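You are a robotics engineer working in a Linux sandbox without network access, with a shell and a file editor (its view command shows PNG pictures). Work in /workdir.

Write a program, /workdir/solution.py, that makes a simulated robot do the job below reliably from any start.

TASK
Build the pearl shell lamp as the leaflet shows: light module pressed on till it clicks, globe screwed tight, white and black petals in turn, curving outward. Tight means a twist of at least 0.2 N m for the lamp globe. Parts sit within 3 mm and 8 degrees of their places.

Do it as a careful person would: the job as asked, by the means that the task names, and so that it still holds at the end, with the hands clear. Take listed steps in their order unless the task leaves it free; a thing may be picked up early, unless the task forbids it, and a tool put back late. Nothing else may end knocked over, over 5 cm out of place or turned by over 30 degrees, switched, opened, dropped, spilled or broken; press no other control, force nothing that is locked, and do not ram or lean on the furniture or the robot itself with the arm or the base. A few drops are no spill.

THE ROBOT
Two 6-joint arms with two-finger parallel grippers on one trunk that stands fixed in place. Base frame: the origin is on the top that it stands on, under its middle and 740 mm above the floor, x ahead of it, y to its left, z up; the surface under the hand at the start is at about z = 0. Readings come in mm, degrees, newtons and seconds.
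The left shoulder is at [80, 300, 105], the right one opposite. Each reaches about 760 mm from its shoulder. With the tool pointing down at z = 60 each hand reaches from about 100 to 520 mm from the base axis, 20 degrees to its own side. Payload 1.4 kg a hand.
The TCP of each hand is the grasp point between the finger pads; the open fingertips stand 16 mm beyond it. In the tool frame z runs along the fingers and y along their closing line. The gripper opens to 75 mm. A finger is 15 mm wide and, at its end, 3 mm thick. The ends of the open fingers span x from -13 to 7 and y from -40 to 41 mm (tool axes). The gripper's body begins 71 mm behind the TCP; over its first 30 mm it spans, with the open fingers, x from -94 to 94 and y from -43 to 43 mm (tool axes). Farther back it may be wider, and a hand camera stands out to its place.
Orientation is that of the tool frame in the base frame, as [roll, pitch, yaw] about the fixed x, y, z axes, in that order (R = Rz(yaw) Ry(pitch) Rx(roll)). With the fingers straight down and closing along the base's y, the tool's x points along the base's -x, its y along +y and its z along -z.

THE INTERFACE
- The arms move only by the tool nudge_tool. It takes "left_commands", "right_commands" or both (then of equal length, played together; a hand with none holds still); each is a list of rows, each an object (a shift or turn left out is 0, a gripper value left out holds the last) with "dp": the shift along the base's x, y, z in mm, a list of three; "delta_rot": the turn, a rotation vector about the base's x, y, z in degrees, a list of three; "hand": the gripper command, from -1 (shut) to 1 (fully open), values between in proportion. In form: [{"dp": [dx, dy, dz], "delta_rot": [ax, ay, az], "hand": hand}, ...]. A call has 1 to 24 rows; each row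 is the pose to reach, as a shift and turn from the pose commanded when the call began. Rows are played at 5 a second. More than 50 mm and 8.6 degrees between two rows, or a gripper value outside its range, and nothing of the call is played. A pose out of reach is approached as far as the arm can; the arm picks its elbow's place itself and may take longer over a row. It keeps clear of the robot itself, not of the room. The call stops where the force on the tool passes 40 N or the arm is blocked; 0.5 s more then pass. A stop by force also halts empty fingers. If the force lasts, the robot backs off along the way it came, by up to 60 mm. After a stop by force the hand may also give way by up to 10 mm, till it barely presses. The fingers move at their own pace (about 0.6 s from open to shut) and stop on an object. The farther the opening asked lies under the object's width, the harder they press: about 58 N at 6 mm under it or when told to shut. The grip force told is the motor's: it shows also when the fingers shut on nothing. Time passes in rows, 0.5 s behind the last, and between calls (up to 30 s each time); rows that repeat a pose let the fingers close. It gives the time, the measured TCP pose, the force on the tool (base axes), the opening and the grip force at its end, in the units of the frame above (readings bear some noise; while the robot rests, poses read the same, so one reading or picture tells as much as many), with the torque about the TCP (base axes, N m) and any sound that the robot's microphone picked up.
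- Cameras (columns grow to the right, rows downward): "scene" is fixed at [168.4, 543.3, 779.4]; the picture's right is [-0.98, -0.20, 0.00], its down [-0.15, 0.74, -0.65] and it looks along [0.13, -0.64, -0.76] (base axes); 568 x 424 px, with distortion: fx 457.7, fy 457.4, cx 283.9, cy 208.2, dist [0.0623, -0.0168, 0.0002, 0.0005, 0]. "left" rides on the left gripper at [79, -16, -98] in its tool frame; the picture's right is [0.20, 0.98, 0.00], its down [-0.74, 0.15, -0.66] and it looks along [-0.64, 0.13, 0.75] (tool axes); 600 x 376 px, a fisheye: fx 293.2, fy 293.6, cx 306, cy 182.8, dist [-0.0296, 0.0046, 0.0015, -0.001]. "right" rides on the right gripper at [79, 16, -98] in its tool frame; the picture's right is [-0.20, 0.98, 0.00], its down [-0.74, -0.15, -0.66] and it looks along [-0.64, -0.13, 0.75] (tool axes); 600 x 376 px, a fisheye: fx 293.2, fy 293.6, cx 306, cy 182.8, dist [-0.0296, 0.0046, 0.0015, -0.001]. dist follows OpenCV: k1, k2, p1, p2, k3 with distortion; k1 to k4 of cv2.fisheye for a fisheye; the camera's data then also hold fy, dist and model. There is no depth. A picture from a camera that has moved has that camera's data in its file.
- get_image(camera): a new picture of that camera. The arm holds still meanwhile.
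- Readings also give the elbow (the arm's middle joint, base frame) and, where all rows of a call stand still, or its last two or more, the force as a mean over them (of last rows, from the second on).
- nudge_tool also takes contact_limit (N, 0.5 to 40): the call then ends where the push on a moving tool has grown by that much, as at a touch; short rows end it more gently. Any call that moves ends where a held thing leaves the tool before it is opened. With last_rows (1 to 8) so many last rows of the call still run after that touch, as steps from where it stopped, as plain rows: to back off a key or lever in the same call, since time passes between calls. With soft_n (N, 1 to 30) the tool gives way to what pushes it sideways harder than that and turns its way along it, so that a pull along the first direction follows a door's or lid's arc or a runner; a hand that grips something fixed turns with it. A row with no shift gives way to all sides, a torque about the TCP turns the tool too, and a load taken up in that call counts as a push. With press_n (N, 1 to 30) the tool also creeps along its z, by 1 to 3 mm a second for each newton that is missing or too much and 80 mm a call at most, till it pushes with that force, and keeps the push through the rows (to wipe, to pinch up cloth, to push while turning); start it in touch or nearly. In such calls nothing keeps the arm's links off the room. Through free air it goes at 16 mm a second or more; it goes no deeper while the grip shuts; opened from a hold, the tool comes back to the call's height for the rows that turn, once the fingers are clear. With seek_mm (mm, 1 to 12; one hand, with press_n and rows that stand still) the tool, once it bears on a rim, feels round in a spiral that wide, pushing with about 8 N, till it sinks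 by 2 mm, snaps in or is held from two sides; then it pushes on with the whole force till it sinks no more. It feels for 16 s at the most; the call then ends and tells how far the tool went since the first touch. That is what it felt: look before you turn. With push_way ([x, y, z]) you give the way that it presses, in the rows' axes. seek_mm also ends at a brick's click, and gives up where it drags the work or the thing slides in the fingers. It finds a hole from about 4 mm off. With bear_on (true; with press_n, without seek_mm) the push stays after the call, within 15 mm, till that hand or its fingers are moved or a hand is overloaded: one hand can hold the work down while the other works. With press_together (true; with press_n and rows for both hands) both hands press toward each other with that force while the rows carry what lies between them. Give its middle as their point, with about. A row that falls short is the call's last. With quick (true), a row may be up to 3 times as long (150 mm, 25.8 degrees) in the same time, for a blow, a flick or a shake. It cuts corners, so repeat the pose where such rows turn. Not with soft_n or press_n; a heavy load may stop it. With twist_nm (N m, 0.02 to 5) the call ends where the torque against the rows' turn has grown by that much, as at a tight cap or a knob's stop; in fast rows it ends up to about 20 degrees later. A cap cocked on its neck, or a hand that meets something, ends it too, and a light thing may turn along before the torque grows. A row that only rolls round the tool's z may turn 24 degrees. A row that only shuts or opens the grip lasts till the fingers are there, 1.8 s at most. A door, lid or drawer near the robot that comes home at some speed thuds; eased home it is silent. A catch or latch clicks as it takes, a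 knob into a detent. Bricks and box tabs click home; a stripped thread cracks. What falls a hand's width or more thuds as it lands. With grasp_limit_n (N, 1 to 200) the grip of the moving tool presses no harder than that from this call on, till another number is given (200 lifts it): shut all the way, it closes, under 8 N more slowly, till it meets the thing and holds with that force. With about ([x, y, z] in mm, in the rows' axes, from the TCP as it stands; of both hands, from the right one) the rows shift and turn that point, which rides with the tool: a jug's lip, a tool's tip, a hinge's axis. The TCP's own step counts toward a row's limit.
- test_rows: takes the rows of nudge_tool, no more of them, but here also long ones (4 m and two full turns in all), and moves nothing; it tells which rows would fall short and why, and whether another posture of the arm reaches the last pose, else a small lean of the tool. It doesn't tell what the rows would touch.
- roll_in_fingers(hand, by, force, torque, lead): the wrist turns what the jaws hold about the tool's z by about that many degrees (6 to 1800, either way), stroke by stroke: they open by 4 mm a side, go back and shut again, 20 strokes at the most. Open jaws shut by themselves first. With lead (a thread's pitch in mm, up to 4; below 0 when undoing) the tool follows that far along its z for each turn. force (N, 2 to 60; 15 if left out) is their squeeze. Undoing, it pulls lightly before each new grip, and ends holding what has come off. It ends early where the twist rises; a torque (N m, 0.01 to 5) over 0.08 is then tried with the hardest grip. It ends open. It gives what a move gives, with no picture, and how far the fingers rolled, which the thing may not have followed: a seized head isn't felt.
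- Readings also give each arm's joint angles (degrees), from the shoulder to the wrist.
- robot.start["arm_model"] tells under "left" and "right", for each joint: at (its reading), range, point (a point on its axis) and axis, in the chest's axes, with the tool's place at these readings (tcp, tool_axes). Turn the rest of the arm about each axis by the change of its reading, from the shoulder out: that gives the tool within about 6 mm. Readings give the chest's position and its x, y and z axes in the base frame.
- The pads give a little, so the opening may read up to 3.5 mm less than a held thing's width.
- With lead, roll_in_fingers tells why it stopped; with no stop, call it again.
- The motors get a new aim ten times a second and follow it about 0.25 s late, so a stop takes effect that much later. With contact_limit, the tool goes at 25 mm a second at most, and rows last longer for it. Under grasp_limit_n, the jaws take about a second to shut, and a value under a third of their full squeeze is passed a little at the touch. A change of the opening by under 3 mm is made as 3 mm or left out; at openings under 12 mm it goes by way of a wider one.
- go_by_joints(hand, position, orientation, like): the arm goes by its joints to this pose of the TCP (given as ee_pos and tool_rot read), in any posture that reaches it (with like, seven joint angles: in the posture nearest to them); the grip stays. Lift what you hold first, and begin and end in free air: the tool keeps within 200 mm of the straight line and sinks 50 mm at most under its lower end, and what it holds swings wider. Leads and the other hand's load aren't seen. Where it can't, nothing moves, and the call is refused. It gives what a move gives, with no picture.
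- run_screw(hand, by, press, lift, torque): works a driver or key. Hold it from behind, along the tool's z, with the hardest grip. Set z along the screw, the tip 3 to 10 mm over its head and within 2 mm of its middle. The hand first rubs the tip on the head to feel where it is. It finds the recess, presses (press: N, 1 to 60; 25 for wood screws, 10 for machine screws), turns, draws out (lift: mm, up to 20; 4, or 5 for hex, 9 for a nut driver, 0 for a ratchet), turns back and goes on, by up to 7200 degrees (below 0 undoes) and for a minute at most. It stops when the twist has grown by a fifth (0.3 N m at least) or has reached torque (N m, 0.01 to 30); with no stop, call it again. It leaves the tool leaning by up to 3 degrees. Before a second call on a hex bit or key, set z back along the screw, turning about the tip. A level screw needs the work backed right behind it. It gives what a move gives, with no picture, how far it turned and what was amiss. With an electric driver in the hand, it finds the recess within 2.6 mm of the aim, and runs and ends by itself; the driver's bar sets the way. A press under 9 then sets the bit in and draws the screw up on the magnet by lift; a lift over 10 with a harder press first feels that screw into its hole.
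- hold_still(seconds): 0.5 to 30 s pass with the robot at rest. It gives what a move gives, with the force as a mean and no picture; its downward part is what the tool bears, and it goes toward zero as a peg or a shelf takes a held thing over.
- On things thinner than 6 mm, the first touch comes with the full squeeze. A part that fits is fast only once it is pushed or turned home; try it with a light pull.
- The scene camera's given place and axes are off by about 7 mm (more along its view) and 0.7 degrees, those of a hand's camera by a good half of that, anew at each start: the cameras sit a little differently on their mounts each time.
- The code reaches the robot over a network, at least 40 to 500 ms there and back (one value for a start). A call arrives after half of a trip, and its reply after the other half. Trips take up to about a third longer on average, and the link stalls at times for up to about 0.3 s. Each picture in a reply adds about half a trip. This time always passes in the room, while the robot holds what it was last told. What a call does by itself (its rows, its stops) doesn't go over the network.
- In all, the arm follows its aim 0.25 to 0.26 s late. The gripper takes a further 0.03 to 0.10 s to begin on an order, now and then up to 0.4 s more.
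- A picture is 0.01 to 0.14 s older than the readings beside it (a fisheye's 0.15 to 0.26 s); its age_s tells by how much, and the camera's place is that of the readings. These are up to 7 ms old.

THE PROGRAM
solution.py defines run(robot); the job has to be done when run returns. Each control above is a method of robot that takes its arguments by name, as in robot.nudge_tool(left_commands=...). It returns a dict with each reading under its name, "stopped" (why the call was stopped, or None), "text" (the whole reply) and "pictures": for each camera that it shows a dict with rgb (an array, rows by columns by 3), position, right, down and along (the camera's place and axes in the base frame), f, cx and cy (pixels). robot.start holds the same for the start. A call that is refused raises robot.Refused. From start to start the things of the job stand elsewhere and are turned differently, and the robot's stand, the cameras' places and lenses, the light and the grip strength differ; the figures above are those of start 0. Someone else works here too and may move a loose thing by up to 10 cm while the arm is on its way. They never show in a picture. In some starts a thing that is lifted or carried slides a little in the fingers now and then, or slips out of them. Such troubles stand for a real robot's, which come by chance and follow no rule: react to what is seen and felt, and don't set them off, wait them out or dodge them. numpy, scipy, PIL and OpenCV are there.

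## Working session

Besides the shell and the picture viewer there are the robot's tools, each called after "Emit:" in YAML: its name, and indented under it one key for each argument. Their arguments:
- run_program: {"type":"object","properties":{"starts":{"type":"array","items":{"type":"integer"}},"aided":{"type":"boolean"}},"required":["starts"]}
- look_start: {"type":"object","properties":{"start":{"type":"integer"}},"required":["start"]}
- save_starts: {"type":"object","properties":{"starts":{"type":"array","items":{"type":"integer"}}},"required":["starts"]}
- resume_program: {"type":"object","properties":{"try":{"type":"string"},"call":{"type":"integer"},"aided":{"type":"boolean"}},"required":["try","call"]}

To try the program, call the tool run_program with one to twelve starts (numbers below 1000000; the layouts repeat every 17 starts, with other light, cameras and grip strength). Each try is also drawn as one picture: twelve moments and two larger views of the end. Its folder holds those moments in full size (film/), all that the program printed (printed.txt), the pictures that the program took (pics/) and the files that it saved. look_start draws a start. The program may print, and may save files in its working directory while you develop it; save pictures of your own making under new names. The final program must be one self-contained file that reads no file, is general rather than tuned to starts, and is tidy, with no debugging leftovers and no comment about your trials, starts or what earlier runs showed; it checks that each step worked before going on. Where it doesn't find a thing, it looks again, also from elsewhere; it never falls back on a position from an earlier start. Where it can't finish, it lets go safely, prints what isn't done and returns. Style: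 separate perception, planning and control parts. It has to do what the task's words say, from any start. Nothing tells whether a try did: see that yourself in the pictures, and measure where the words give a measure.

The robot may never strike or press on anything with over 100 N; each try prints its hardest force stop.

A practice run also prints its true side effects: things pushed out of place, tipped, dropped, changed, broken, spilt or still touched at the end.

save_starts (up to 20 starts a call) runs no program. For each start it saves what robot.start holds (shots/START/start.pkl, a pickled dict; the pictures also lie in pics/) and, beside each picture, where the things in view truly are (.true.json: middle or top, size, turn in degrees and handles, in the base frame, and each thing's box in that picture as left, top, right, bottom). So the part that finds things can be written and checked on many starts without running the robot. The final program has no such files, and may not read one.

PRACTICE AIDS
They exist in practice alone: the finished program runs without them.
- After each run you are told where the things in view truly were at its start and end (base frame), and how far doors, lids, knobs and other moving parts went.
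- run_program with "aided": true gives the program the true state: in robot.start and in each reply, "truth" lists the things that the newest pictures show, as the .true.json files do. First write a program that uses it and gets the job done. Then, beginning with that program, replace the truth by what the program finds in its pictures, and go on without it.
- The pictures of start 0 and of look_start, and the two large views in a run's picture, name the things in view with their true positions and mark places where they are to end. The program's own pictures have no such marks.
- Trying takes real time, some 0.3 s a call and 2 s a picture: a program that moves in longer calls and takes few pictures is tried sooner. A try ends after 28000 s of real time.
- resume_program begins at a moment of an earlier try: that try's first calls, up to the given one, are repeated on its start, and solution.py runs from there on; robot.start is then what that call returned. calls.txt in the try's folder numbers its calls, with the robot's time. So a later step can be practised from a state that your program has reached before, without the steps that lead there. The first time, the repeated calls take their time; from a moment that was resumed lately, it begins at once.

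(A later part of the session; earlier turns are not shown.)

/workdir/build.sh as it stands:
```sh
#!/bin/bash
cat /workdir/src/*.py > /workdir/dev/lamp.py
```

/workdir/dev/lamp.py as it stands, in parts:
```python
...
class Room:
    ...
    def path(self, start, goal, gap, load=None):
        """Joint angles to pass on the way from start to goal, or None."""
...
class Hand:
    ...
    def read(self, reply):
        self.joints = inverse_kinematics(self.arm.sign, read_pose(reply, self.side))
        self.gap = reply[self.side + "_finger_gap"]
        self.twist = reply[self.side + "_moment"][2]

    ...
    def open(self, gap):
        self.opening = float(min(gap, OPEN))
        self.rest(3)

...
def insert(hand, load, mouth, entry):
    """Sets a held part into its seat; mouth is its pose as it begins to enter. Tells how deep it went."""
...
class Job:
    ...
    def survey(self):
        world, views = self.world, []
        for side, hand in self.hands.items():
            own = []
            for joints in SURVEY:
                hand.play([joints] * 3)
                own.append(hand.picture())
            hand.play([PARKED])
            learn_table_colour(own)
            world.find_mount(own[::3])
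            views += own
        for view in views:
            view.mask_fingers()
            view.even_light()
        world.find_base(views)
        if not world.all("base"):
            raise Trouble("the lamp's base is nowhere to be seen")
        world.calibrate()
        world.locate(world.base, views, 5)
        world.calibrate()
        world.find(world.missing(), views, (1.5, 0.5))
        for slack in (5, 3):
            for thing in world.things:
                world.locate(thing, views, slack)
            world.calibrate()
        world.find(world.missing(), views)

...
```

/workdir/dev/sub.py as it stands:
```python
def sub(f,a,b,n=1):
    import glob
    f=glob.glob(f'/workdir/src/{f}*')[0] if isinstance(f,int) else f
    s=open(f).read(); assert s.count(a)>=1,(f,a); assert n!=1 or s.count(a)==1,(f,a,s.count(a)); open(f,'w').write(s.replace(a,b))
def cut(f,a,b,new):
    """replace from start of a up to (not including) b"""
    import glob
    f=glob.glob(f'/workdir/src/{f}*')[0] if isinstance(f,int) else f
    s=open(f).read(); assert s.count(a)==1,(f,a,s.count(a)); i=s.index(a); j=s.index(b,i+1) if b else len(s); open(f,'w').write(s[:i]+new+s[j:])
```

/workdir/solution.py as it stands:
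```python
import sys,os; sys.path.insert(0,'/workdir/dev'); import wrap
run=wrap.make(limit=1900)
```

```bash
cd /workdir; cat src/20_vision.py
```

```text
# ======================================================================================
# PERCEPTION: colours, outlines, the arms' true poses and where the things are
# ======================================================================================

SWATCHES = np.array([  # material; log brightness, red/green and blue/green beside the table's; their spreads
    (BRASS, 0.15, 0.120, -0.420, 0.20, 0.030, 0.090), (BRASS, -0.31, 0.195, -0.700, 0.30, 0.032, 0.140),
    (BRASS, -0.73, 0.273, -0.945, 0.20, 0.040, 0.140), (BRASS, -1.35, 0.520, -1.020, 0.24, 0.110, 0.230),
    (BLUE, -0.23, -0.177, 0.309, 0.30, 0.051, 0.060), (BLUE, -0.51, -0.343, 0.476, 0.32, 0.058, 0.050),
    (BLUE, -0.57, -0.519, 0.589, 0.30, 0.066, 0.040),
    (ORANGE, 0.13, 0.151, -0.048, 0.17, 0.041, 0.048), (ORANGE, -0.10, 0.245, -0.187, 0.17, 0.025, 0.050),
    (ORANGE, -0.28, 0.305, -0.353, 0.20, 0.022, 0.065), (ORANGE, -0.45, 0.356, -0.546, 0.22, 0.024, 0.070),
    (CREAM, 0.34, 0.009, -0.090, 0.14, 0.011, 0.023), (CREAM, 0.08, 0.037, -0.138, 0.22, 0.015, 0.027),
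    (WHITE, 0.43, -0.030, 0.040, 0.12, 0.012, 0.024), (WHITE, 0.40, -0.012, -0.010, 0.11, 0.014, 0.035),
    (PEARL, 0.53, -0.074, 0.103, 0.13, 0.020, 0.016), (PEARL, 0.27, -0.062, 0.066, 0.16, 0.028, 0.022),
    (PEARL, 0.00, -0.060, 0.065, 0.16, 0.022, 0.022),
    (TEAL, -0.42, -0.135, 0.116, 0.22, 0.041, 0.053), (TEAL, -0.88, -0.240, 0.110, 0.20, 0.046, 0.040),
    (TEAL, -0.95, -0.150, 0.190, 0.17, 0.044, 0.040), (TEAL, -1.05, -0.357, 0.048, 0.18, 0.079, 0.040),
    (WOOD, 0.19, 0.099, -0.231, 0.15, 0.012, 0.022), (WOOD, 0.07, 0.082, -0.189, 0.30, 0.012, 0.021),
    (WOOD, -0.39, 0.126, -0.281, 0.20, 0.016, 0.036),
    (DARK, -0.85, -0.044, 0.093, 0.25, 0.024, 0.032), (DARK, -1.20, -0.011, 0.052, 0.28, 0.032, 0.040),
    (TABLE, 0.00, 0.000, 0.000, 0.10, 0.010, 0.014), (TABLE, -0.25, 0.005, -0.008, 0.22, 0.016, 0.022)],
    np.float32)
STRANGE_COLOUR = 1.0  # the likelihood of a colour that belongs to no known material


def beliefs(colours, favoured=None):
    """For each colour, the chance of each material; a favoured one gets the benefit of the doubt."""
    mean, weight = SWATCHES[:, 1:4], SWATCHES[:, 4:] ** -2
    flat = colours.reshape(-1, 3)
    distance = flat ** 2 @ weight.T - 2 * flat @ (mean * weight).T + np.sum(mean ** 2 * weight, 1)
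    tail = 1 / (1 + distance / 12) ** 2
    member = (SWATCHES[:, :1] == np.arange(TABLE + 1)) * np.sqrt(weight.prod(1))[:, None].astype(np.float32)
    likelihood = (tail * tail * tail * tail @ member).reshape(colours.shape[:-1] + (-1,))
    if favoured is not None:
        likelihood *= 1 + 4 * (favoured[..., None] == np.arange(TABLE + 1))
    return likelihood / (likelihood.sum(-1, keepdims=True) + STRANGE_COLOUR)


def log_colours(rgb):
    red, green, blue = np.moveaxis(np.log(rgb.astype(np.float32) + 8), -1, 0)
    return np.stack([(red + green + blue) / 3, red - green, blue - green], -1)


def sample(image, pixels):
    pixels = pixels.astype(np.float32)
    return cv2.remap(image, pixels[..., 0], pixels[..., 1], cv2.INTER_LINEAR)


def picture_pose(picture):
    axes = np.array([picture["right"], picture["down"], picture["along"]]).T
    return make_pose(picture["position"], Rotation.from_matrix(axes).as_matrix())


def read_pose(reply, side):
    rotation = Rotation.from_euler("xyz", reply[side + "_tool_rot"], degrees=True)
    return make_pose(reply[side + "_ee_pos"], rotation.as_matrix())


class Camera:
    """A hand's fisheye camera: its lens, its useful field, and the table's colour as it shows it."""

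    def __init__(self, picture):
        self.focal = np.array([picture["f"], picture["fy"]])
        self.centre = np.array([picture["cx"], picture["cy"]])
        self.bend = np.r_[np.asarray(picture["dist"])[::-1], 1]
        self.table_colour = np.array([4.68, 0.065, -0.09], np.float32)
        rows, columns = picture["rgb"].shape[:2]
        self.grid = self.rays(np.stack(np.meshgrid(np.arange(columns), np.arange(rows)), -1)).astype(np.float32)
        self.field = ((self.grid[..., 2] > 0.56) & (np.arange(rows) < 290)[:, None]).astype(np.uint8) * 255

    def project(self, points):
        radius = np.maximum(norm(points[..., :2], axis=-1, keepdims=True), 1e-9)
        angle = np.minimum(np.arctan2(radius, points[..., 2:]), 1.5)
        return self.centre + self.focal * points[..., :2] / radius * angle * np.polyval(self.bend, angle ** 2)

    def rays(self, pixels):
        flat = (pixels - self.centre) / self.focal
        angle = bent = np.maximum(norm(flat, axis=-1, keepdims=True), 1e-9)
        for _ in range(5):
            angle = bent / np.polyval(self.bend, angle ** 2)
        return np.concatenate([flat / bent * np.sin(angle), np.cos(angle)], -1)


class ArmModel:
    """Where a hand and its camera truly are for given joint readings.

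    The unknowns are six joint offsets, a shift of the arm, the sag of three joints and the camera's mount.
    """

    EXPECTED = np.r_[0, -0.1, -0.45, 0, 0, 0, 2.3, 0, 3.5, 0.85, 0.75, 0.1, 0, 0, 0, -0.3, 0.1, 0]
    SPREAD = np.r_[0.5, 0.4, 0.5, 2.5, 1.8, 3.5, 1.8, 1.5, 1.5, 0.25, 0.35, 0.3, 4, 4, 4, 0.3, 0.3, 0.3]
    MOUNT = np.array([78.5, -16.3, -97.7])

    def __init__(self, side, start):
        self.side, self.sign = side, SIDES[side]
        self.camera = Camera(start["pictures"][side])
        self.told_mount = inv(read_pose(start, side)) @ picture_pose(start["pictures"][side])
        self.start_joints = inverse_kinematics(self.sign, read_pose(start, side))
        self.values = self.EXPECTED.copy()

    @property
    def mount(self):
        return make_pose(self.MOUNT * [1, self.sign, 1], self.told_mount[:3, :3]) @ screw(self.values[12:])

    def errors(self, joints):
        """True joint angles minus their readings."""
        lean, forearm, hand = (np.radians(np.sum(joints[..., 1:k], -1)) for k in (2, 3, 4))
        wrist = np.sin(hand)
        elbow = 0.7 * np.sin(forearm - 0.24) + 0.3 * wrist
        shoulder = 0.6 * (np.sin(lean) + elbow)
        sag = np.stack([shoulder, elbow, wrist], -1) * self.values[9:12]
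        return self.values[:6] + np.concatenate([0 * sag[..., :1], sag, 0 * sag[..., :2]], -1)

    @property
    def origin(self):
        """The arm's shift; where the arm starts, its readings put the tool about right."""
        read, true = link_poses(self.sign, self.start_joints + [0 * self.values[:6], self.values[:6]])[-1][:, :3, 3]
        return shift(*(self.values[6:9] + read - true))

    def links(self, joints):
        origin = self.origin
        return [origin @ pose for pose in link_poses(self.sign, joints + self.errors(joints))]

    def tool(self, joints):
        return self.links(joints)[-1]

    def joints_for(self, tool):
        joints = inverse_kinematics(self.sign, inv(self.origin) @ tool)
        return joints - self.errors(joints - self.errors(joints))


class View:
    """One picture of a hand's camera."""

    def __init__(self, arm, picture, gap):
        self.arm, self.camera, self.gap = arm, arm.camera, gap
        self.rgb = cv2.GaussianBlur(np.ascontiguousarray(picture["rgb"]), (0, 0), 0.7)
        self.joints = inverse_kinematics(arm.sign, picture_pose(picture) @ inv(arm.told_mount))
        self.free = self.camera.field.copy()

    @property
    def pose(self):
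        return self.arm.tool(self.joints) @ self.arm.mount

    def mask_fingers(self):
        between = np.linspace(0, 1, 5)[:, None, None]
        cover = np.zeros_like(self.free)
        for finger in finger_shapes(self.gap):
            rings = apply(inv(self.arm.mount), finger.points).reshape(-1, 4, 3)
            for upper, lower in zip(rings, rings[1:]):
                pixels = self.camera.project(upper + between * (lower - upper)).reshape(-1, 2)
                cv2.fillConvexPoly(cover, cv2.convexHull(np.round(pixels).astype(np.int32)), 255)
        self.free[cv2.dilate(cover, np.ones((5, 5), np.uint8)) > 0] = 0

    def even_light(self):
        """Takes out shade and bright patches, going by the table around each place."""
        colours = self.colours(self.rgb[2::4, 2::4])
        table = (norm(colours[..., 1:], axis=2) < 0.035) & (abs(colours[..., 0] + 0.15) < 0.45)
        table = (table & (self.free[2::4, 2::4] > 0)).astype(np.float32)
        shade = cv2.GaussianBlur(table * colours[..., 0], (0, 0), 7) / (cv2.GaussianBlur(table, (0, 0), 7) + 0.05)
        gain = np.exp(-cv2.resize(shade, self.rgb.shape[1::-1]))[..., None]
        self.rgb = np.clip((self.rgb + np.float32(8)) * gain - 7.5, 0, 255).astype(np.uint8)

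    def colours(self, rgb):
        return log_colours(rgb) - self.camera.table_colour

    def on_plane(self, rays, height):
        """Where rays of this camera meet a level plane; far away for those that don't."""
        pose = self.pose
        rays = rays @ pose[:3, :3].T
        return pose[:3, 3] + rays * (height - pose[2, 3]) / np.minimum(rays[..., 2:], -1e-3)

    def shows(self, points):
        """Which of these points, given in the camera's frame, are in the picture and clear of the hand."""
        return sample(self.free, self.camera.project(points)[None])[0] == 255

    @cached_property
    def slots(self):
        """The rays to dark marks on an orange ground, and the marks' areas."""
        red = self.rgb[..., 0].astype(np.float32)
        ground = cv2.morphologyEx(red, cv2.MORPH_CLOSE, np.ones((19, 19), np.uint8))
        count, labels, boxes, _ = cv2.connectedComponentsWithStats((red < 0.6 * ground).astype(np.uint8))
        marks = []
        for label, (left, top, width, height, area) in enumerate(boxes):
            window = np.s_[top - 4:top + height + 4, left - 4:left + width + 4]
            if not 8 <= area <= 900 or min(left, top) < 4 or self.free[window].min() == 0:
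                continue
            near, gap, far = (cv2.dilate((labels[window] == label).astype(np.uint8), np.ones((k, k), np.uint8)) > 0
                              for k in (3, 5, 7))
            around = self.colours(self.rgb[window][far & ~gap])
            if np.mean(beliefs(around)[:, ORANGE] > 0.3) < 0.75:
                continue
            light, dark = np.median(red[window][far & ~gap]), np.percentile(red[window][labels[window] == label], 40)
            weight = np.clip(((light - red[window]) / max(light - dark, 1) - 0.2) / 0.6, 0, 1) * near
            rows, columns = np.indices(weight.shape)
            size = max(weight.sum(), 1)
            marks.append([left - 4 + np.sum(weight * columns) / size, top - 4 + np.sum(weight * rows) / size, size])
        marks = np.reshape(marks, (-1, 3))
        return self.camera.rays(marks[:, :2]), marks[:, 2]

    @cached_property
    def lights(self):
        """The rays to small yellow marks."""
        _, red, blue = np.moveaxis(self.colours(self.rgb), -1, 0)
        yellow = (blue < -0.4) & (red < 0.05 - 0.2 * blue) & (self.free > 0)
        _, _, boxes, centres = cv2.connectedComponentsWithStats(yellow.astype(np.uint8))
        return self.camera.rays(centres[(boxes[:, 4] > 6) & (boxes[:, 4] < 200)])


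def learn_table_colour(views):
    """Sets the colour that a camera's pictures are compared with."""
    colours = []
    for view in views:
        x, y, _ = np.moveaxis(view.on_plane(view.camera.grid[::4, ::4], 0), -1, 0)
        table = (view.free[::4, ::4] > 0) & (x > 80) & (x < 470) & (abs(y) < 500)
        colours.append(log_colours(view.rgb[::4, ::4][table]))
    colours, camera = np.concatenate(colours), views[0].camera
    for width in (0.2, 0.07):
        alike = norm((colours - camera.table_colour) * [0.2, 1, 1], axis=1) < width
        if alike.any():
            camera.table_colour = np.median(colours[alike], 0)


# ---- fitting a shape's outline in one picture ----

def covariance(spreads, frame):
    """The covariance of a thing's pose, from spreads along and about the axes of a frame within the thing."""
    rotation = frame[:3, :3]
    lever = np.cross(frame[:3, 3], rotation.T).T * np.pi / 180
    carry = np.block([[rotation, lever], [np.zeros((3, 3)), rotation]]) * spreads
    return carry @ carry.T


def find_edges(view, pixels, normals, materials, reach):
    """How far along each normal its material ends, and how clear that is (0 to 1).

    Petals mirror what is around them, so a white one also ends where it gets warmer, a black one where it gets lighter.
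    """
    offsets = np.arange(-np.ceil(reach) - 3.5, np.ceil(reach) + 3.6, 0.5)
    track = pixels[:, None] + offsets[:, None] * normals[:, None]
    colours = view.colours(sample(view.rgb, track))
    belief = np.take_along_axis(beliefs(colours, materials[:, None]), materials[:, None, None], 2)[..., 0]
    bright, warm = colours[..., 0], colours[..., 1] - colours[..., 2]
    shiny = (np.clip(1 - warm / 0.55, 0, 1) * (bright > -0.9) * (materials[:, None] == PEARL)
             + np.clip(np.minimum(-0.7 - 2.5 * bright, 3 - 3 * warm), 0, 1) * (materials[:, None] == TEAL))
    total = np.cumsum(np.pad([belief, shiny], ((0, 0), (0, 0), (1, 0))), 2)
    mean = (total[..., 5:] - total[..., :-5]) / 5
    drop = np.maximum(mean[..., :-8] - mean[..., 8:], 0).max(0)
    change = (colours[:, 8:-4] - colours[:, 4:-8]) * [1, 2, 2]
    contrast = norm(change * np.exp(colours[:, 6:-6, :1]), axis=2)
    free = cv2.erode(sample(view.free, track), np.ones((1, 7), np.uint8))[:, 6:-6] == 255
    offsets = offsets[6:-6]
    best = 1 + np.argmax((drop * np.sqrt(contrast) * free * np.exp(-0.5 * (offsets / reach) ** 2))[:, 1:-1], 1)
    rows = np.arange(len(best))
    before, peak, after = (np.sqrt(drop[rows, best + k]) * contrast[rows, best + k] for k in (-1, 0, 1))
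    fine = np.clip(0.25 * (before - after) / np.minimum(before - 2 * peak + after, -1e-6), -0.4, 0.4)
    return offsets[best] + fine, np.clip(2.5 * drop[rows, best] - 0.4, 0, 1) * free[rows, best]


@dataclass(eq=False)
class Sighting:
    """What one picture tells of a thing's pose in the camera's frame."""

    arm: ArmModel
    joints: np.ndarray
    pose: np.ndarray
    weights: np.ndarray = field(default_factory=lambda: np.zeros((6, 6)))
    offset: np.ndarray = field(default_factory=lambda: np.zeros(6))
    seen: float = 0.0  # the share of the outline that is in view
    match: float = 0.0  # the share of that which was found
    marks: int = 0  # how many of the base's slots or of the module's lights were found
    tone: float = 0.0  # the log brightness of the thing's face beside the table's

    @property
    def quality(self):
        return max(self.match * min(self.seen / 0.25, 1), min(self.marks / 5, 1))

    @property
    def good(self):
        return self.quality > 0.5


def unhidden(points, pose, others):
    """Which points of a shape at this pose lie behind none of the other shapes."""
    hidden = np.zeros(len(points), bool)
    for other, other_pose in others:
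        hidden |= other.hides(inv(other_pose)[:3, 3], apply(inv(other_pose) @ pose, points))
    return ~hidden


def outline_terms(view, shape, pose, reach, others):
    """Points of the outline, the ways out of it, how far out the edges were found, and how clearly."""
    points, steps, outward, materials = shape.outline(inv(pose)[:3, 3])
    if len(points) < 8:
        return None
    visible = view.shows(apply(pose, points)) & unhidden(points, pose, others)
    if visible.sum() < 8:
        return None
    points, steps, outward, materials = points[visible], steps[visible], outward[visible], materials[visible]
    placed = apply(pose, points)
    pixels = view.camera.project(placed)
    normals = unit(view.camera.project(apply(pose, points + 0.1 * outward)) - pixels)
    offsets, clarity = find_edges(view, pixels, normals, materials, reach)
    found = view.camera.rays(pixels + offsets[:, None] * normals) @ pose[:3, :3]
    misses = view.camera.focal[0] * np.sum(outward * (found - unit(placed) @ pose[:3, :3]), 1)
    lengths = norm(view.camera.project(apply(pose, points + steps)) - pixels, axis=1)
    return points, outward, misses, clarity, np.minimum(lengths / 5, 1), visible.mean()


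def slot_terms(view, pose, reach):
    """The same for the middles of those of the base's slots that show in full, with two ways for each."""
    points = apply(turn("z", np.arange(6) * 60.0), [[SLOT_RING, 0, BASE_TOP]])[:, 0]
    (found, areas), focal, terms = view.slots, view.camera.focal[0], []
    for point, offset in zip(points, points - inv(pose)[:3, 3]):
        ray = unit(offset)
        area = SLOT_AREA * -ray[2] * (focal / norm(offset)) ** 2 / np.sinc(np.arccos(found[:, 2]) / np.pi)
        misses = focal * (found @ pose[:3, :3] - ray)[(areas > 0.85 * area) & (areas < 1.2 * area + 8)]
        if len(misses) and norm(misses, axis=1).min() < reach:
            across = unit(np.cross(ray, UP))
            terms += [np.r_[point, way, way @ misses[norm(misses, axis=1).argmin()]]
                      for way in (across, np.cross(ray, across))]
    terms = np.reshape(terms, (-1, 7))
    return terms[:, :3], terms[:, 3:6], terms[:, 6]


def light_terms(view, pose, reach):
    """The same for the ring of lights on the module's top, with one way for each."""
    eye, found = inv(pose)[:3, 3], view.lights @ pose[:3, :3]
    outward = unit((eye + found * (LIGHT_HEIGHT - eye[2]) / np.minimum(found[:, 2:], -0.1)) * [1, 1, 0])
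    points = LIGHT_RING * outward + LIGHT_HEIGHT * UP
    ways, misses = unit(np.cross(np.cross(UP, outward), points - eye)), found - unit(points - eye)
    near = (view.camera.focal[0] * norm(misses, axis=1) < reach) & (found[:, 2] < -0.1)
    return points[near], ways[near], view.camera.focal[0] * np.sum(ways * misses, 1)[near]


MARK_TERMS = {SHAPES["base"]: slot_terms, SHAPES["module"]: light_terms}


def sight(view, shape, expected, doubt, others=(), wobble=(0.4, 0.12)):
    """Fits a shape near its expected pose in the camera's frame; doubt is that pose's covariance."""
    sighting = Sighting(view.arm, view.joints, expected)
    focal, eye = view.camera.focal[0], inv(expected)
    moves = np.c_[np.tile(np.eye(3), (2, 1)), np.cross(shape.points[[0, -1], None], np.eye(3)).reshape(6, 3) / 57.3]
    spread = np.sqrt(np.max(np.sum(moves @ doubt * moves, 1)))
    reach = np.clip(1.5 * spread * focal / norm(shape.middle - eye[:3, 3]), 3, 16)
    prior = inv(doubt)
    for reach in [r for r in reach * 0.65 ** np.arange(5) if r > 2.8] + [2.5, 2.5]:
        pose = sighting.pose
        terms = outline_terms(view, shape, pose, reach, others)
        if terms is None:
            return Sighting(view.arm, view.joints, expected)
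        points, ways, misses, clarity, share, sighting.seen = terms
        sighting.match = np.average((clarity > 0.3) & (abs(misses) < 1.5), weights=share + 1e-6)
        weights, swell = clarity * share / 0.7 ** 2, np.ones(len(points))
        if shape in MARK_TERMS:
            more = MARK_TERMS[shape](view, pose, reach + 1.5)
            more = [values[unhidden(more[0], pose, others)] for values in more]
            points, ways, misses = (np.concatenate(pair) for pair in zip((points, ways, misses), more))
            sighting.marks = len(np.unique(more[0], axis=0))
            weights = np.r_[weights / (1 + min(sighting.marks, 5)), np.full(len(more[0]), 25.0)]
            swell = np.r_[swell, 0 * more[2]]
        scale = focal / norm(apply(pose, points), axis=1)[:, None]
        slopes = np.c_[ways * scale, np.cross(points, ways) * scale * np.pi / 180, swell]
        pull = np.r_[prior @ unscrew(inv(pose) @ expected), 0]
        stiffness = block_diag(prior, 1 / 0.45 ** 2)
        step = np.zeros(7)
        for width in (reach, reach / 2, reach / 3):
            weighted = slopes.T * weights / (1 + ((misses - slopes @ step) / width) ** 2) ** 2
            step = np.linalg.solve(weighted @ slopes + stiffness, weighted @ misses + pull)
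        sighting.pose = pose @ screw(step[:6])
    face = apply(sighting.pose, shape.skin)
    face = sample(view.rgb, view.camera.project(face)[None])[0][view.shows(face)]
    sighting.tone = np.median(view.colours(face)[:, 0]) if len(face) else 0.0
    information, slope = weighted @ slopes, weighted @ (misses - slopes[:, :6] @ step[:6])
    share = information[:6, 6] / (information[6, 6] + stiffness[6, 6])
    information, slope = information[:6, :6] - np.outer(share, information[6, :6]), slope[:6] - share * slope[6]
    blur = inv(np.eye(6) + information @ covariance(np.repeat(wobble, 3), eye))
    values, axes = np.linalg.eigh((blur @ information + (blur @ information).T) / 2)
    roots = np.sqrt(np.maximum(values, 1e-6))
    sighting.weights, sighting.offset = (axes * roots).T, axes.T @ blur @ slope / roots * (values > 1e-6)
    return sighting


def stray_tab(view, pose, others):
    """If a petal's brass tab clearly shows beside the place where this pose puts it, the shift there; else None."""
    points = np.array(list(itertools.product((-5, 0, 5), (0,), (2, 5, 8, 11, 14))), float)
    points = apply(pose, points[unhidden(points, pose, others) & view.shows(apply(pose, points))])
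    if len(points) < 8:
        return None
    moves = 1.5 * np.array(list(itertools.product(range(-13, 14), range(-13, 14), (0,))))
    moves -= np.outer(moves @ unit(pose[:3, 3]), unit(pose[:3, 3]))
    brass = beliefs(view.colours(sample(view.rgb, view.camera.project(points + moves[:, None]))))[..., BRASS].mean(1)
    best = np.argmax(brass * np.exp(-(norm(moves, axis=1) / 25) ** 2))
    return moves[best] if brass[len(moves) // 2] < 0.15 and brass[best] > 0.55 else None
```

```bash
cd /workdir; cat > /tmp/e1.py <<'EOF'
import sys; sys.path.insert(0,'/workdir/dev')
from sub import *
sub(20,"        count, labels, boxes, _ = cv2.connectedComponentsWithStats((red <","        _, labels, boxes, _ = cv2.connectedComponentsWithStats((red <")
sub(50,'''        for side, hand in self.hands.items():
            own = []''','''        for hand in self.hands.values():
            own = []''')
EOF
python3 /tmp/e1.py; ./build.sh; cp dev/lamp.py versions/065.py; cp dev/lamp.py solution.py; python3 -c "import ast;ast.parse(open('/workdir/solution.py').read())"; df -h /workdir | tail -1
```

```text
/dev/vda        252G   19G   63G  23% /
```

Emit:
run_program:
  starts: [500,501,502,503,504,505,506,507,508,509,510,511]
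  aided: false

```text
start 500: the program ran to its end; ended at 1494 s after 939 calls; force stops 0; side effects: none; picture: runs/065_start500/film.png
truly, at the start (base frame, mm): lamp base middle [160.0, 23.0, 31.0], turned -81.0 degrees; lamp battery middle [504.0, -32.0, 20.0], turned 177.0 degrees; white shell petal middle [466.0, 162.0, 10.0], turned 104.0 degrees; white shell petal middle [462.0, 302.0, 10.0], turned 4.0 degrees; white shell petal middle [337.0, -2.0, 10.0], turned 28.0 degrees; black shell petal middle [322.0, -127.0, 10.0], turned -170.0 degrees; black shell petal middle [433.0, -186.0, 10.0], turned -121.0 degrees; black shell petal middle [515.0, -443.0, 10.0], turned 92.0 degrees; light module middle [321.0, 120.0, 12.0], turned -67.0 degrees; lamp globe middle [479.0, 51.0, 29.0], turned 112.0 degrees; leaflet middle [658.0, 116.0, 133.0], turned -86.0 degrees; polished half shell middle [670.0, -400.0, 6.0], turned -90.0 degrees; polished half shell middle [610.0, -550.0, 6.0], turned -20.0 degrees
truly, at the end (base frame, mm): lamp base middle [159.0, 24.0, 31.0], turned -82.0 degrees; white shell petal middle [100.0, -23.0, 74.0], turned 128.0 degrees; white shell petal middle [229.0, -4.0, 74.0], turned -112.0 degrees; white shell petal middle [149.0, 99.0, 74.0], turned 8.0 degrees; black shell petal middle [219.0, 70.0, 74.0], turned -52.0 degrees; black shell petal middle [170.0, -50.0, 74.0], turned -172.0 degrees; black shell petal middle [89.0, 52.0, 74.0], turned 68.0 degrees; lamp globe middle [159.0, 24.0, 83.0], turned 130.0 degrees
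Trying again: the white petal has not gone in well.
Trying again: the left arm stopped: out of reach, approached as far as the arm can: row 19 (row 19: the arm would meet the other arm.
Trying again: the white petal has not gone in well.
Trying again: the right arm stopped: stopped in row 6 (right hand): the held thing left the tool; the commanded pose is now the measured one.
Trying again: the right arm stopped: stopped in row 7 (right hand): the held thing left the tool; the commanded pose is now the measured one.
The lamp is built.

start 501: the program ran to its end; ended at 1482 s after 781 calls; force stops 0; side effects: none; picture: runs/065_start501/film.png
truly, at the start (base frame, mm): lamp base middle [390.0, 248.0, 31.0], turned 105.0 degrees; lamp battery middle [147.0, 341.0, 20.0], turned 97.0 degrees; white shell petal middle [182.0, 490.0, 10.0], turned -16.0 degrees; white shell petal middle [352.0, 467.0, 16.0], turned -73.0 degrees; white shell petal middle [326.0, 391.0, 10.0], turned -93.0 degrees; black shell petal middle [480.0, -91.0, 10.0], turned -46.0 degrees; black shell petal middle [453.0, 40.0, 10.0], turned 47.0 degrees; black shell petal middle [255.0, -27.0, 10.0], turned -33.0 degrees; light module middle [77.0, 84.0, 12.0], turned 75.0 degrees; lamp globe middle [191.0, 158.0, 29.0], turned -133.0 degrees; leaflet middle [616.0, 333.0, 133.0], turned -89.0 degrees; polished half shell middle [610.0, -300.0, 6.0], turned -20.0 degrees; polished half shell middle [670.0, -150.0, 6.0], turned -90.0 degrees
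truly, at the end (base frame, mm): lamp base middle [390.0, 248.0, 31.0], turned 105.0 degrees; white shell petal middle [407.0, 174.0, 75.0], turned -165.0 degrees; white shell petal middle [317.0, 267.0, 74.0], turned 75.0 degrees; white shell petal middle [443.0, 301.0, 74.0], turned -45.0 degrees; black shell petal middle [370.0, 321.0, 74.0], turned 15.0 degrees; black shell petal middle [463.0, 228.0, 74.0], turned -105.0 degrees; black shell petal middle [337.0, 195.0, 74.0], turned 135.0 degrees; lamp globe middle [390.0, 248.0, 83.0], turned -51.0 degrees
The lamp is built.

start 502: the program ran to its end; ended at 1830 s after 1002 calls; force stops 0; side effects: none; picture: runs/065_start502/film.png
truly, at the start (base frame, mm): lamp base middle [379.0, 136.0, 31.0], turned 166.0 degrees; lamp battery middle [180.0, -17.0, 20.0], turned -173.0 degrees; white shell petal middle [297.0, 377.0, 10.0], turned -23.0 degrees; white shell petal middle [405.0, 559.0, 10.0], turned 109.0 degrees; white shell petal middle [164.0, 97.0, 10.0], turned 79.0 degrees; black shell petal middle [298.0, -55.0, 2.0], turned 157.0 degrees; black shell petal middle [366.0, -303.0, 10.0], turned -91.0 degrees; black shell petal middle [473.0, -88.0, 10.0], turned -4.0 degrees; light module middle [466.0, 316.0, 12.0], turned -121.0 degrees; lamp globe middle [238.0, -136.0, 29.0], turned 158.0 degrees; leaflet middle [636.0, 368.0, 133.0], turned -83.0 degrees; polished half shell middle [610.0, -400.0, 6.0], turned -20.0 degrees; polished half shell middle [670.0, -250.0, 6.0], turned -90.0 degrees
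truly, at the end (base frame, mm): lamp base middle [380.0, 137.0, 31.0], turned 167.0 degrees; white shell petal middle [307.0, 155.0, 74.0], turned 77.0 degrees; white shell petal middle [401.0, 65.0, 74.0], turned -163.0 degrees; white shell petal middle [432.0, 191.0, 74.0], turned -43.0 degrees; black shell petal middle [453.0, 120.0, 74.0], turned -103.0 degrees; black shell petal middle [328.0, 82.0, 74.0], turned 137.0 degrees; black shell petal middle [359.0, 209.0, 74.0], turned 17.0 degrees; lamp globe middle [380.0, 137.0, 83.0], turned -93.0 degrees
Trying again: the white petal has not gone in well.
Trying again: the right arm stopped: out of reach, approached as far as the arm can: row 1 (row 1: the arm would meet the other arm.
Trying again: the white petal can't be seen over its slot.
Trying again: the white petal has not gone in well.
Trying again: the left hand has missed the white petal.
Trying again: the left arm stopped: out of reach, approached as far as the arm can: row 1 (row 1: the arm would meet the other arm.
The lamp is built.

start 503: the program ran to its end; ended at 1289 s after 735 calls; force stops 0; side effects: none; picture: runs/065_start503/film.png
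truly, at the start (base frame, mm): lamp base middle [328.0, -203.0, 31.0], turned -44.0 degrees; lamp battery middle [257.0, 53.0, 20.0], turned -17.0 degrees; white shell petal middle [159.0, -10.0, 10.0], turned 96.0 degrees; white shell petal middle [466.0, 45.0, 10.0], turned -125.0 degrees; white shell petal middle [126.0, -189.0, 10.0], turned 172.0 degrees; black shell petal middle [247.0, -626.0, 10.0], turned -33.0 degrees; black shell petal middle [485.0, -548.0, 10.0], turned 172.0 degrees; black shell petal middle [285.0, -497.0, 10.0], turned 157.0 degrees; light module middle [425.0, -379.0, 12.0], turned -98.0 degrees; lamp globe middle [124.0, -497.0, 29.0], turned -174.0 degrees; leaflet middle [632.0, -185.0, 133.0], turned -90.0 degrees
truly, at the end (base frame, mm): lamp base middle [328.0, -204.0, 31.0], turned -44.0 degrees; white shell petal middle [274.0, -152.0, 74.0], turned 46.0 degrees; white shell petal middle [310.0, -277.0, 74.0], turned 166.0 degrees; white shell petal middle [401.0, -183.0, 74.0], turned -74.0 degrees; black shell petal middle [256.0, -225.0, 74.0], turned 106.0 degrees; black shell petal middle [383.0, -256.0, 74.0], turned -134.0 degrees; black shell petal middle [347.0, -131.0, 74.0], turned -14.0 degrees; lamp globe middle [328.0, -204.0, 83.0], turned 19.0 degrees
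The lamp is built.

start 504: the program ran to its end; ended at 1321 s after 799 calls; force stops 1, the hardest at 110 N; side effects: none; picture: runs/065_start504/film.png
truly, at the start (base frame, mm): lamp base middle [190.0, 104.0, 31.0], turned 73.0 degrees; lamp battery middle [287.0, 531.0, 20.0], turned -104.0 degrees; white shell petal middle [247.0, 336.0, 10.0], turned 151.0 degrees; white shell petal middle [144.0, 367.0, 10.0], turned 174.0 degrees; white shell petal middle [386.0, 194.0, 10.0], turned 12.0 degrees; black shell petal middle [223.0, -112.0, 10.0], turned -176.0 degrees; black shell petal middle [428.0, -178.0, 10.0], turned -13.0 degrees; black shell petal middle [312.0, -147.0, 10.0], turned 43.0 degrees; light module middle [427.0, 304.0, 12.0], turned 167.0 degrees; lamp globe middle [491.0, 52.0, 29.0], turned -3.0 degrees; leaflet middle [610.0, 394.0, 133.0], turned -102.0 degrees; polished half shell middle [610.0, -300.0, 6.0], turned -20.0 degrees; polished half shell middle [670.0, -150.0, 6.0], turned -90.0 degrees
truly, at the end (base frame, mm): lamp base middle [187.0, 111.0, 31.0], turned 78.0 degrees; white shell petal middle [258.0, 135.0, 74.0], turned -72.0 degrees; white shell petal middle [131.0, 161.0, 74.0], turned 48.0 degrees; white shell petal middle [171.0, 38.0, 74.0], turned 168.0 degrees; black shell petal middle [243.0, 61.0, 74.0], turned -132.0 degrees; black shell petal middle [202.0, 185.0, 74.0], turned -12.0 degrees; black shell petal middle [115.0, 88.0, 74.0], turned 108.0 degrees; lamp globe middle [187.0, 111.0, 83.0], turned 172.0 degrees; leaflet middle [610.0, 394.0, 133.0], turned -102.0 degrees
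The lamp is built.

start 505: the program ran to its end; ended at 1212 s after 690 calls; force stops 0; side effects: none; picture: runs/065_start505/film.png
truly, at the start (base frame, mm): lamp base middle [356.0, -13.0, 31.0], turned -98.0 degrees; lamp battery middle [102.0, -37.0, 20.0], turned -146.0 degrees; white shell petal middle [173.0, 154.0, 10.0], turned -19.0 degrees; white shell petal middle [310.0, 109.0, 10.0], turned 108.0 degrees; white shell petal middle [250.0, 195.0, 10.0], turned -109.0 degrees; black shell petal middle [185.0, 1.0, 10.0], turned -147.0 degrees; black shell petal middle [253.0, -302.0, 10.0], turned 46.0 degrees; black shell petal middle [285.0, -196.0, 10.0], turned 85.0 degrees; light module middle [470.0, -200.0, 12.0], turned -144.0 degrees; lamp globe middle [179.0, -152.0, 29.0], turned -74.0 degrees; leaflet middle [602.0, 113.0, 133.0], turned -94.0 degrees; polished half shell middle [670.0, -400.0, 6.0], turned -90.0 degrees; polished half shell middle [610.0, -550.0, 6.0], turned -20.0 degrees
truly, at the end (base frame, mm): lamp base middle [356.0, -13.0, 31.0], turned -98.0 degrees; white shell petal middle [297.0, 33.0, 74.0], turned 52.0 degrees; white shell petal middle [426.0, 15.0, 74.0], turned -68.0 degrees; white shell petal middle [346.0, -88.0, 74.0], turned 172.0 degrees; black shell petal middle [415.0, -60.0, 74.0], turned -128.0 degrees; black shell petal middle [367.0, 61.0, 74.0], turned -8.0 degrees; black shell petal middle [286.0, -41.0, 74.0], turned 112.0 degrees; lamp globe middle [356.0, -13.0, 83.0], turned -133.0 degrees
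Trying again: the left arm stopped: out of reach, approached as far as the arm can: row 22 (row 22: the arm would meet the other arm.
The lamp is built.

start 506: the program ran to its end; ended at 1746 s after 1109 calls; force stops 0; side effects: none; picture: runs/065_start506/film.png
truly, at the start (base frame, mm): lamp base middle [305.0, 54.0, 31.0], turned 174.0 degrees; lamp battery middle [284.0, 215.0, 20.0], turned 153.0 degrees; white shell petal middle [224.0, 383.0, 10.0], turned -22.0 degrees; white shell petal middle [424.0, 452.0, 10.0], turned -48.0 degrees; white shell petal middle [402.0, 309.0, 10.0], turned 171.0 degrees; black shell petal middle [461.0, -212.0, 10.0], turned 29.0 degrees; black shell petal middle [319.0, -314.0, 10.0], turned -163.0 degrees; black shell petal middle [317.0, -126.0, 10.0], turned -12.0 degrees; light module middle [199.0, -139.0, 12.0], turned 4.0 degrees; lamp globe middle [127.0, 92.0, 29.0], turned 127.0 degrees; leaflet middle [632.0, 174.0, 133.0], turned -86.0 degrees; polished half shell middle [670.0, -350.0, 6.0], turned -90.0 degrees; polished half shell middle [610.0, -500.0, 6.0], turned -20.0 degrees
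truly, at the end (base frame, mm): lamp base middle [306.0, 55.0, 31.0], turned 174.0 degrees; white shell petal middle [381.0, 46.0, 74.0], turned -96.0 degrees; white shell petal middle [261.0, -6.0, 74.0], turned 144.0 degrees; white shell petal middle [276.0, 124.0, 74.0], turned 24.0 degrees; black shell petal middle [231.0, 63.0, 74.0], turned 83.0 degrees; black shell petal middle [351.0, 115.0, 74.0], turned -36.0 degrees; black shell petal middle [336.0, -14.0, 74.0], turned -156.0 degrees; lamp globe middle [306.0, 55.0, 83.0], turned 166.0 degrees
Trying again: the left arm stopped: stopped in row 7 (left hand): the held thing left the tool; the commanded pose is now the measured one.
Trying again: the right arm stopped: out of reach, approached as far as the arm can: row 8 (row 8: the arm would meet the other arm.
Trying again: the right arm stopped: out of reach, approached as far as the arm can: row 6 (row 6: the arm would meet the other arm.
Trying again: the right arm can't reach its goal.
Trying again: the right arm can't reach its goal.
Trying again: the black petal has not gone in well.
Trying again: the black petal has swung in the fingers.
Trying again: the black petal has not gone in well.
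Trying again: the right arm stopped: stopped in row 2 (right hand): the held thing left the tool; the commanded pose is now the measured one.
The lamp is built.

start 507: the program ran to its end; ended at 1357 s after 792 calls; force stops 0; side effects: none; picture: runs/065_start507/film.png
truly, at the start (base frame, mm): lamp base middle [377.0, -178.0, 31.0], turned 82.0 degrees; lamp battery middle [212.0, 132.0, 20.0], turned 53.0 degrees; white shell petal middle [219.0, -105.0, 10.0], turned 29.0 degrees; white shell petal middle [133.0, -64.0, 10.0], turned -13.0 degrees; white shell petal middle [422.0, 20.0, 10.0], turned 174.0 degrees; black shell petal middle [309.0, -513.0, 10.0], turned 29.0 degrees; black shell petal middle [417.0, -481.0, 10.0], turned 151.0 degrees; black shell petal middle [202.0, -332.0, 10.0], turned -76.0 degrees; light module middle [249.0, 45.0, 12.0], turned 29.0 degrees; lamp globe middle [185.0, -214.0, 29.0], turned 43.0 degrees; leaflet middle [618.0, 63.0, 133.0], turned -83.0 degrees; polished half shell middle [670.0, -550.0, 6.0], turned -90.0 degrees
truly, at the end (base frame, mm): lamp base middle [377.0, -178.0, 31.0], turned 82.0 degrees; white shell petal middle [366.0, -253.0, 74.0], turned 172.0 degrees; white shell petal middle [447.0, -150.0, 74.0], turned -68.0 degrees; white shell petal middle [318.0, -132.0, 74.0], turned 52.0 degrees; black shell petal middle [307.0, -206.0, 74.0], turned 112.0 degrees; black shell petal middle [436.0, -225.0, 74.0], turned -128.0 degrees; black shell petal middle [388.0, -104.0, 74.0], turned -8.0 degrees; lamp globe middle [377.0, -178.0, 83.0], turned 25.0 degrees
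Trying again: the white petal can't be seen over its slot.
Trying again: the white petal can't be seen over its slot.
The lamp is built.

start 508: the program ran to its end; ended at 1323 s after 783 calls; force stops 0; side effects: none; picture: runs/065_start508/film.png
truly, at the start (base frame, mm): lamp base middle [328.0, -21.0, 31.0], turned -74.0 degrees; lamp battery middle [201.0, 203.0, 20.0], turned -63.0 degrees; white shell petal middle [394.0, 201.0, 10.0], turned -18.0 degrees; white shell petal middle [244.0, 135.0, 15.0], turned 81.0 degrees; white shell petal middle [144.0, 60.0, 10.0], turned 154.0 degrees; black shell petal middle [377.0, -399.0, 10.0], turned -145.0 degrees; black shell petal middle [76.0, -157.0, 10.0], turned 75.0 degrees; black shell petal middle [188.0, -248.0, 10.0], turned -161.0 degrees; light module middle [309.0, 129.0, 12.0], turned -8.0 degrees; lamp globe middle [497.0, -184.0, 29.0], turned 79.0 degrees; leaflet middle [588.0, 151.0, 133.0], turned -95.0 degrees; polished half shell middle [620.0, -400.0, 6.0], turned -90.0 degrees; polished half shell middle [560.0, -550.0, 6.0], turned -20.0 degrees
truly, at the end (base frame, mm): lamp base middle [328.0, -21.0, 31.0], turned -74.0 degrees; white shell petal middle [402.0, -38.0, 74.0], turned -104.0 degrees; white shell petal middle [307.0, 52.0, 74.0], turned 16.0 degrees; white shell petal middle [276.0, -75.0, 74.0], turned 136.0 degrees; black shell petal middle [381.0, 34.0, 74.0], turned -44.0 degrees; black shell petal middle [255.0, -3.0, 74.0], turned 76.0 degrees; black shell petal middle [349.0, -93.0, 74.0], turned -164.0 degrees; lamp globe middle [328.0, -21.0, 83.0], turned -134.0 degrees; polished half shell middle [560.0, -550.0, 6.0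], turned -20.0 degrees
Trying again: the left arm stopped: out of reach, approached as far as the arm can: row 4 (row 4: the arm would meet the robot's body.
Trying again: the left arm stopped: out of reach, approached as far as the arm can: row 6 (row 6: the arm would meet the robot's body.
Trying again: the left arm stopped: stopped in row 7 (left hand): the held thing left the tool; the commanded pose is now the measured one.
The lamp is built.

start 509: the program ran to its end; ended at 1533 s after 923 calls; force stops 0; side effects: none; picture: runs/065_start509/film.png
truly, at the start (base frame, mm): lamp base middle [192.0, 44.0, 31.0], turned 164.0 degrees; lamp battery middle [254.0, 515.0, 20.0], turned -19.0 degrees; white shell petal middle [437.0, 450.0, 10.0], turned -56.0 degrees; white shell petal middle [214.0, 403.0, 10.0], turned -32.0 degrees; white shell petal middle [452.0, 113.0, 10.0], turned -23.0 degrees; black shell petal middle [364.0, -124.0, 17.0], turned 75.0 degrees; black shell petal middle [352.0, 27.0, 16.0], turned -4.0 degrees; black shell petal middle [246.0, -150.0, 10.0], turned 8.0 degrees; light module middle [120.0, -99.0, 12.0], turned -3.0 degrees; lamp globe middle [207.0, 251.0, 29.0], turned -17.0 degrees; leaflet middle [606.0, 373.0, 133.0], turned -90.0 degrees; polished half shell middle [610.0, -400.0, 6.0], turned -20.0 degrees; polished half shell middle [670.0, -250.0, 6.0], turned -90.0 degrees
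truly, at the end (base frame, mm): lamp base middle [192.0, 44.0, 31.0], turned 164.0 degrees; white shell petal middle [265.0, 23.0, 74.0], turned -106.0 degrees; white shell petal middle [137.0, -8.0, 74.0], turned 134.0 degrees; white shell petal middle [174.0, 117.0, 74.0], turned 14.0 degrees; black shell petal middle [247.0, 96.0, 74.0], turned -46.0 degrees; black shell petal middle [211.0, -29.0, 74.0], turned -166.0 degrees; black shell petal middle [120.0, 65.0, 74.0], turned 74.0 degrees; lamp globe middle [192.0, 44.0, 83.0], turned 138.0 degrees; leaflet middle [606.0, 373.0, 133.0], turned -90.0 degrees
Trying again: the right arm stopped: out of reach, approached as far as the arm can: row 8 (row 8: the arm would meet the other arm.
Trying again: the right arm stopped: out of reach, approached as far as the arm can: row 2 (row 2: the arm would meet the other arm.
Trying again: the right arm stopped: out of reach, approached as far as the arm can: row 2 (row 2: the arm would meet the other arm.
Trying again: the right arm stopped: out of reach, approached as far as the arm can: row 3 (row 3: the arm would meet the other arm.
The lamp is built.

start 510: the program ran to its end; ended at 1327 s after 784 calls; force stops 0; side effects: none; picture: runs/065_start510/film.png
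truly, at the start (base frame, mm): lamp base middle [367.0, -104.0, 31.0], turned 72.0 degrees; lamp battery middle [443.0, 154.0, 20.0], turned 60.0 degrees; white shell petal middle [363.0, 251.0, 10.0], turned -106.0 degrees; white shell petal middle [109.0, -126.0, 10.0], turned -64.0 degrees; white shell petal middle [218.0, -172.0, 10.0], turned 132.0 degrees; black shell petal middle [319.0, -391.0, 10.0], turned -175.0 degrees; black shell petal middle [340.0, -273.0, 16.0], turned 16.0 degrees; black shell petal middle [311.0, -527.0, 2.0], turned -172.0 degrees; light module middle [174.0, -485.0, 12.0], turned 45.0 degrees; lamp globe middle [180.0, -343.0, 29.0], turned 123.0 degrees; leaflet middle [657.0, -65.0, 133.0], turned -95.0 degrees; polished half shell middle [670.0, -550.0, 6.0], turned -90.0 degrees
truly, at the end (base frame, mm): lamp base middle [367.0, -104.0, 31.0], turned 72.0 degrees; white shell petal middle [417.0, -160.0, 74.0], turned -138.0 degrees; white shell petal middle [391.0, -32.0, 74.0], turned -18.0 degrees; white shell petal middle [294.0, -119.0, 74.0], turned 102.0 degrees; black shell petal middle [344.0, -175.0, 74.0], turned 162.0 degrees; black shell petal middle [317.0, -47.0, 74.0], turned 42.0 degrees; black shell petal middle [441.0, -89.0, 74.0], turned -78.0 degrees; lamp globe middle [367.0, -104.0, 83.0], turned 121.0 degrees
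Trying again: the black petal has not gone in well.
The lamp is built.

start 511: the program ran to its end; ended at 1267 s after 758 calls; force stops 0; side effects: none; picture: runs/065_start511/film.png
truly, at the start (base frame, mm): lamp base middle [391.0, 34.0, 31.0], turned 66.0 degrees; lamp battery middle [220.0, 117.0, 20.0], turned 58.0 degrees; white shell petal middle [269.0, 226.0, 10.0], turned 16.0 degrees; white shell petal middle [462.0, 335.0, 10.0], turned -58.0 degrees; white shell petal middle [501.0, 446.0, 10.0], turned 68.0 degrees; black shell petal middle [468.0, -419.0, 10.0], turned 88.0 degrees; black shell petal middle [284.0, -151.0, 10.0], turned 49.0 degrees; black shell petal middle [166.0, -182.0, 10.0], turned -102.0 degrees; light module middle [510.0, -221.0, 12.0], turned -123.0 degrees; lamp globe middle [105.0, 77.0, 29.0], turned -58.0 degrees; polished half shell middle [670.0, -350.0, 6.0], turned -90.0 degrees; leaflet middle [644.0, 93.0, 133.0], turned -85.0 degrees; polished half shell middle [610.0, -500.0, 6.0], turned -20.0 degrees
truly, at the end (base frame, mm): lamp base middle [391.0, 35.0, 31.0], turned 66.0 degrees; white shell petal middle [316.0, 27.0, 74.0], turned 96.0 degrees; white shell petal middle [435.0, -27.0, 74.0], turned -144.0 degrees; white shell petal middle [422.0, 103.0, 74.0], turned -24.0 degrees; black shell petal middle [466.0, 42.0, 74.0], turned -84.0 degrees; black shell petal middle [360.0, -34.0, 74.0], turned 156.0 degrees; black shell petal middle [347.0, 96.0, 74.0], turned 36.0 degrees; lamp globe middle [391.0, 35.0, 83.0], turned -99.0 degrees
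Trying again: the right arm stopped: stopped in row 7 (right hand): the held thing left the tool; the commanded pose is now the measured one.
The lamp is built.
```

```bash
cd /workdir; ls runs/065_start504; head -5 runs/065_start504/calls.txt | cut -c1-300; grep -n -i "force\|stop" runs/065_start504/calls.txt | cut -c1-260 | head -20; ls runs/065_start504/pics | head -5
```

```text
calls.txt
film
film.png
pics
printed.txt
solution.py
1 3.2 s nudge_tool
2 3.3 s get_image
3 5.0 s nudge_tool
4 5.1 s get_image
5 6.8 s nudge_tool
000_left.json
000_left.png
000_right.json
000_right.png
000_scene.json
```

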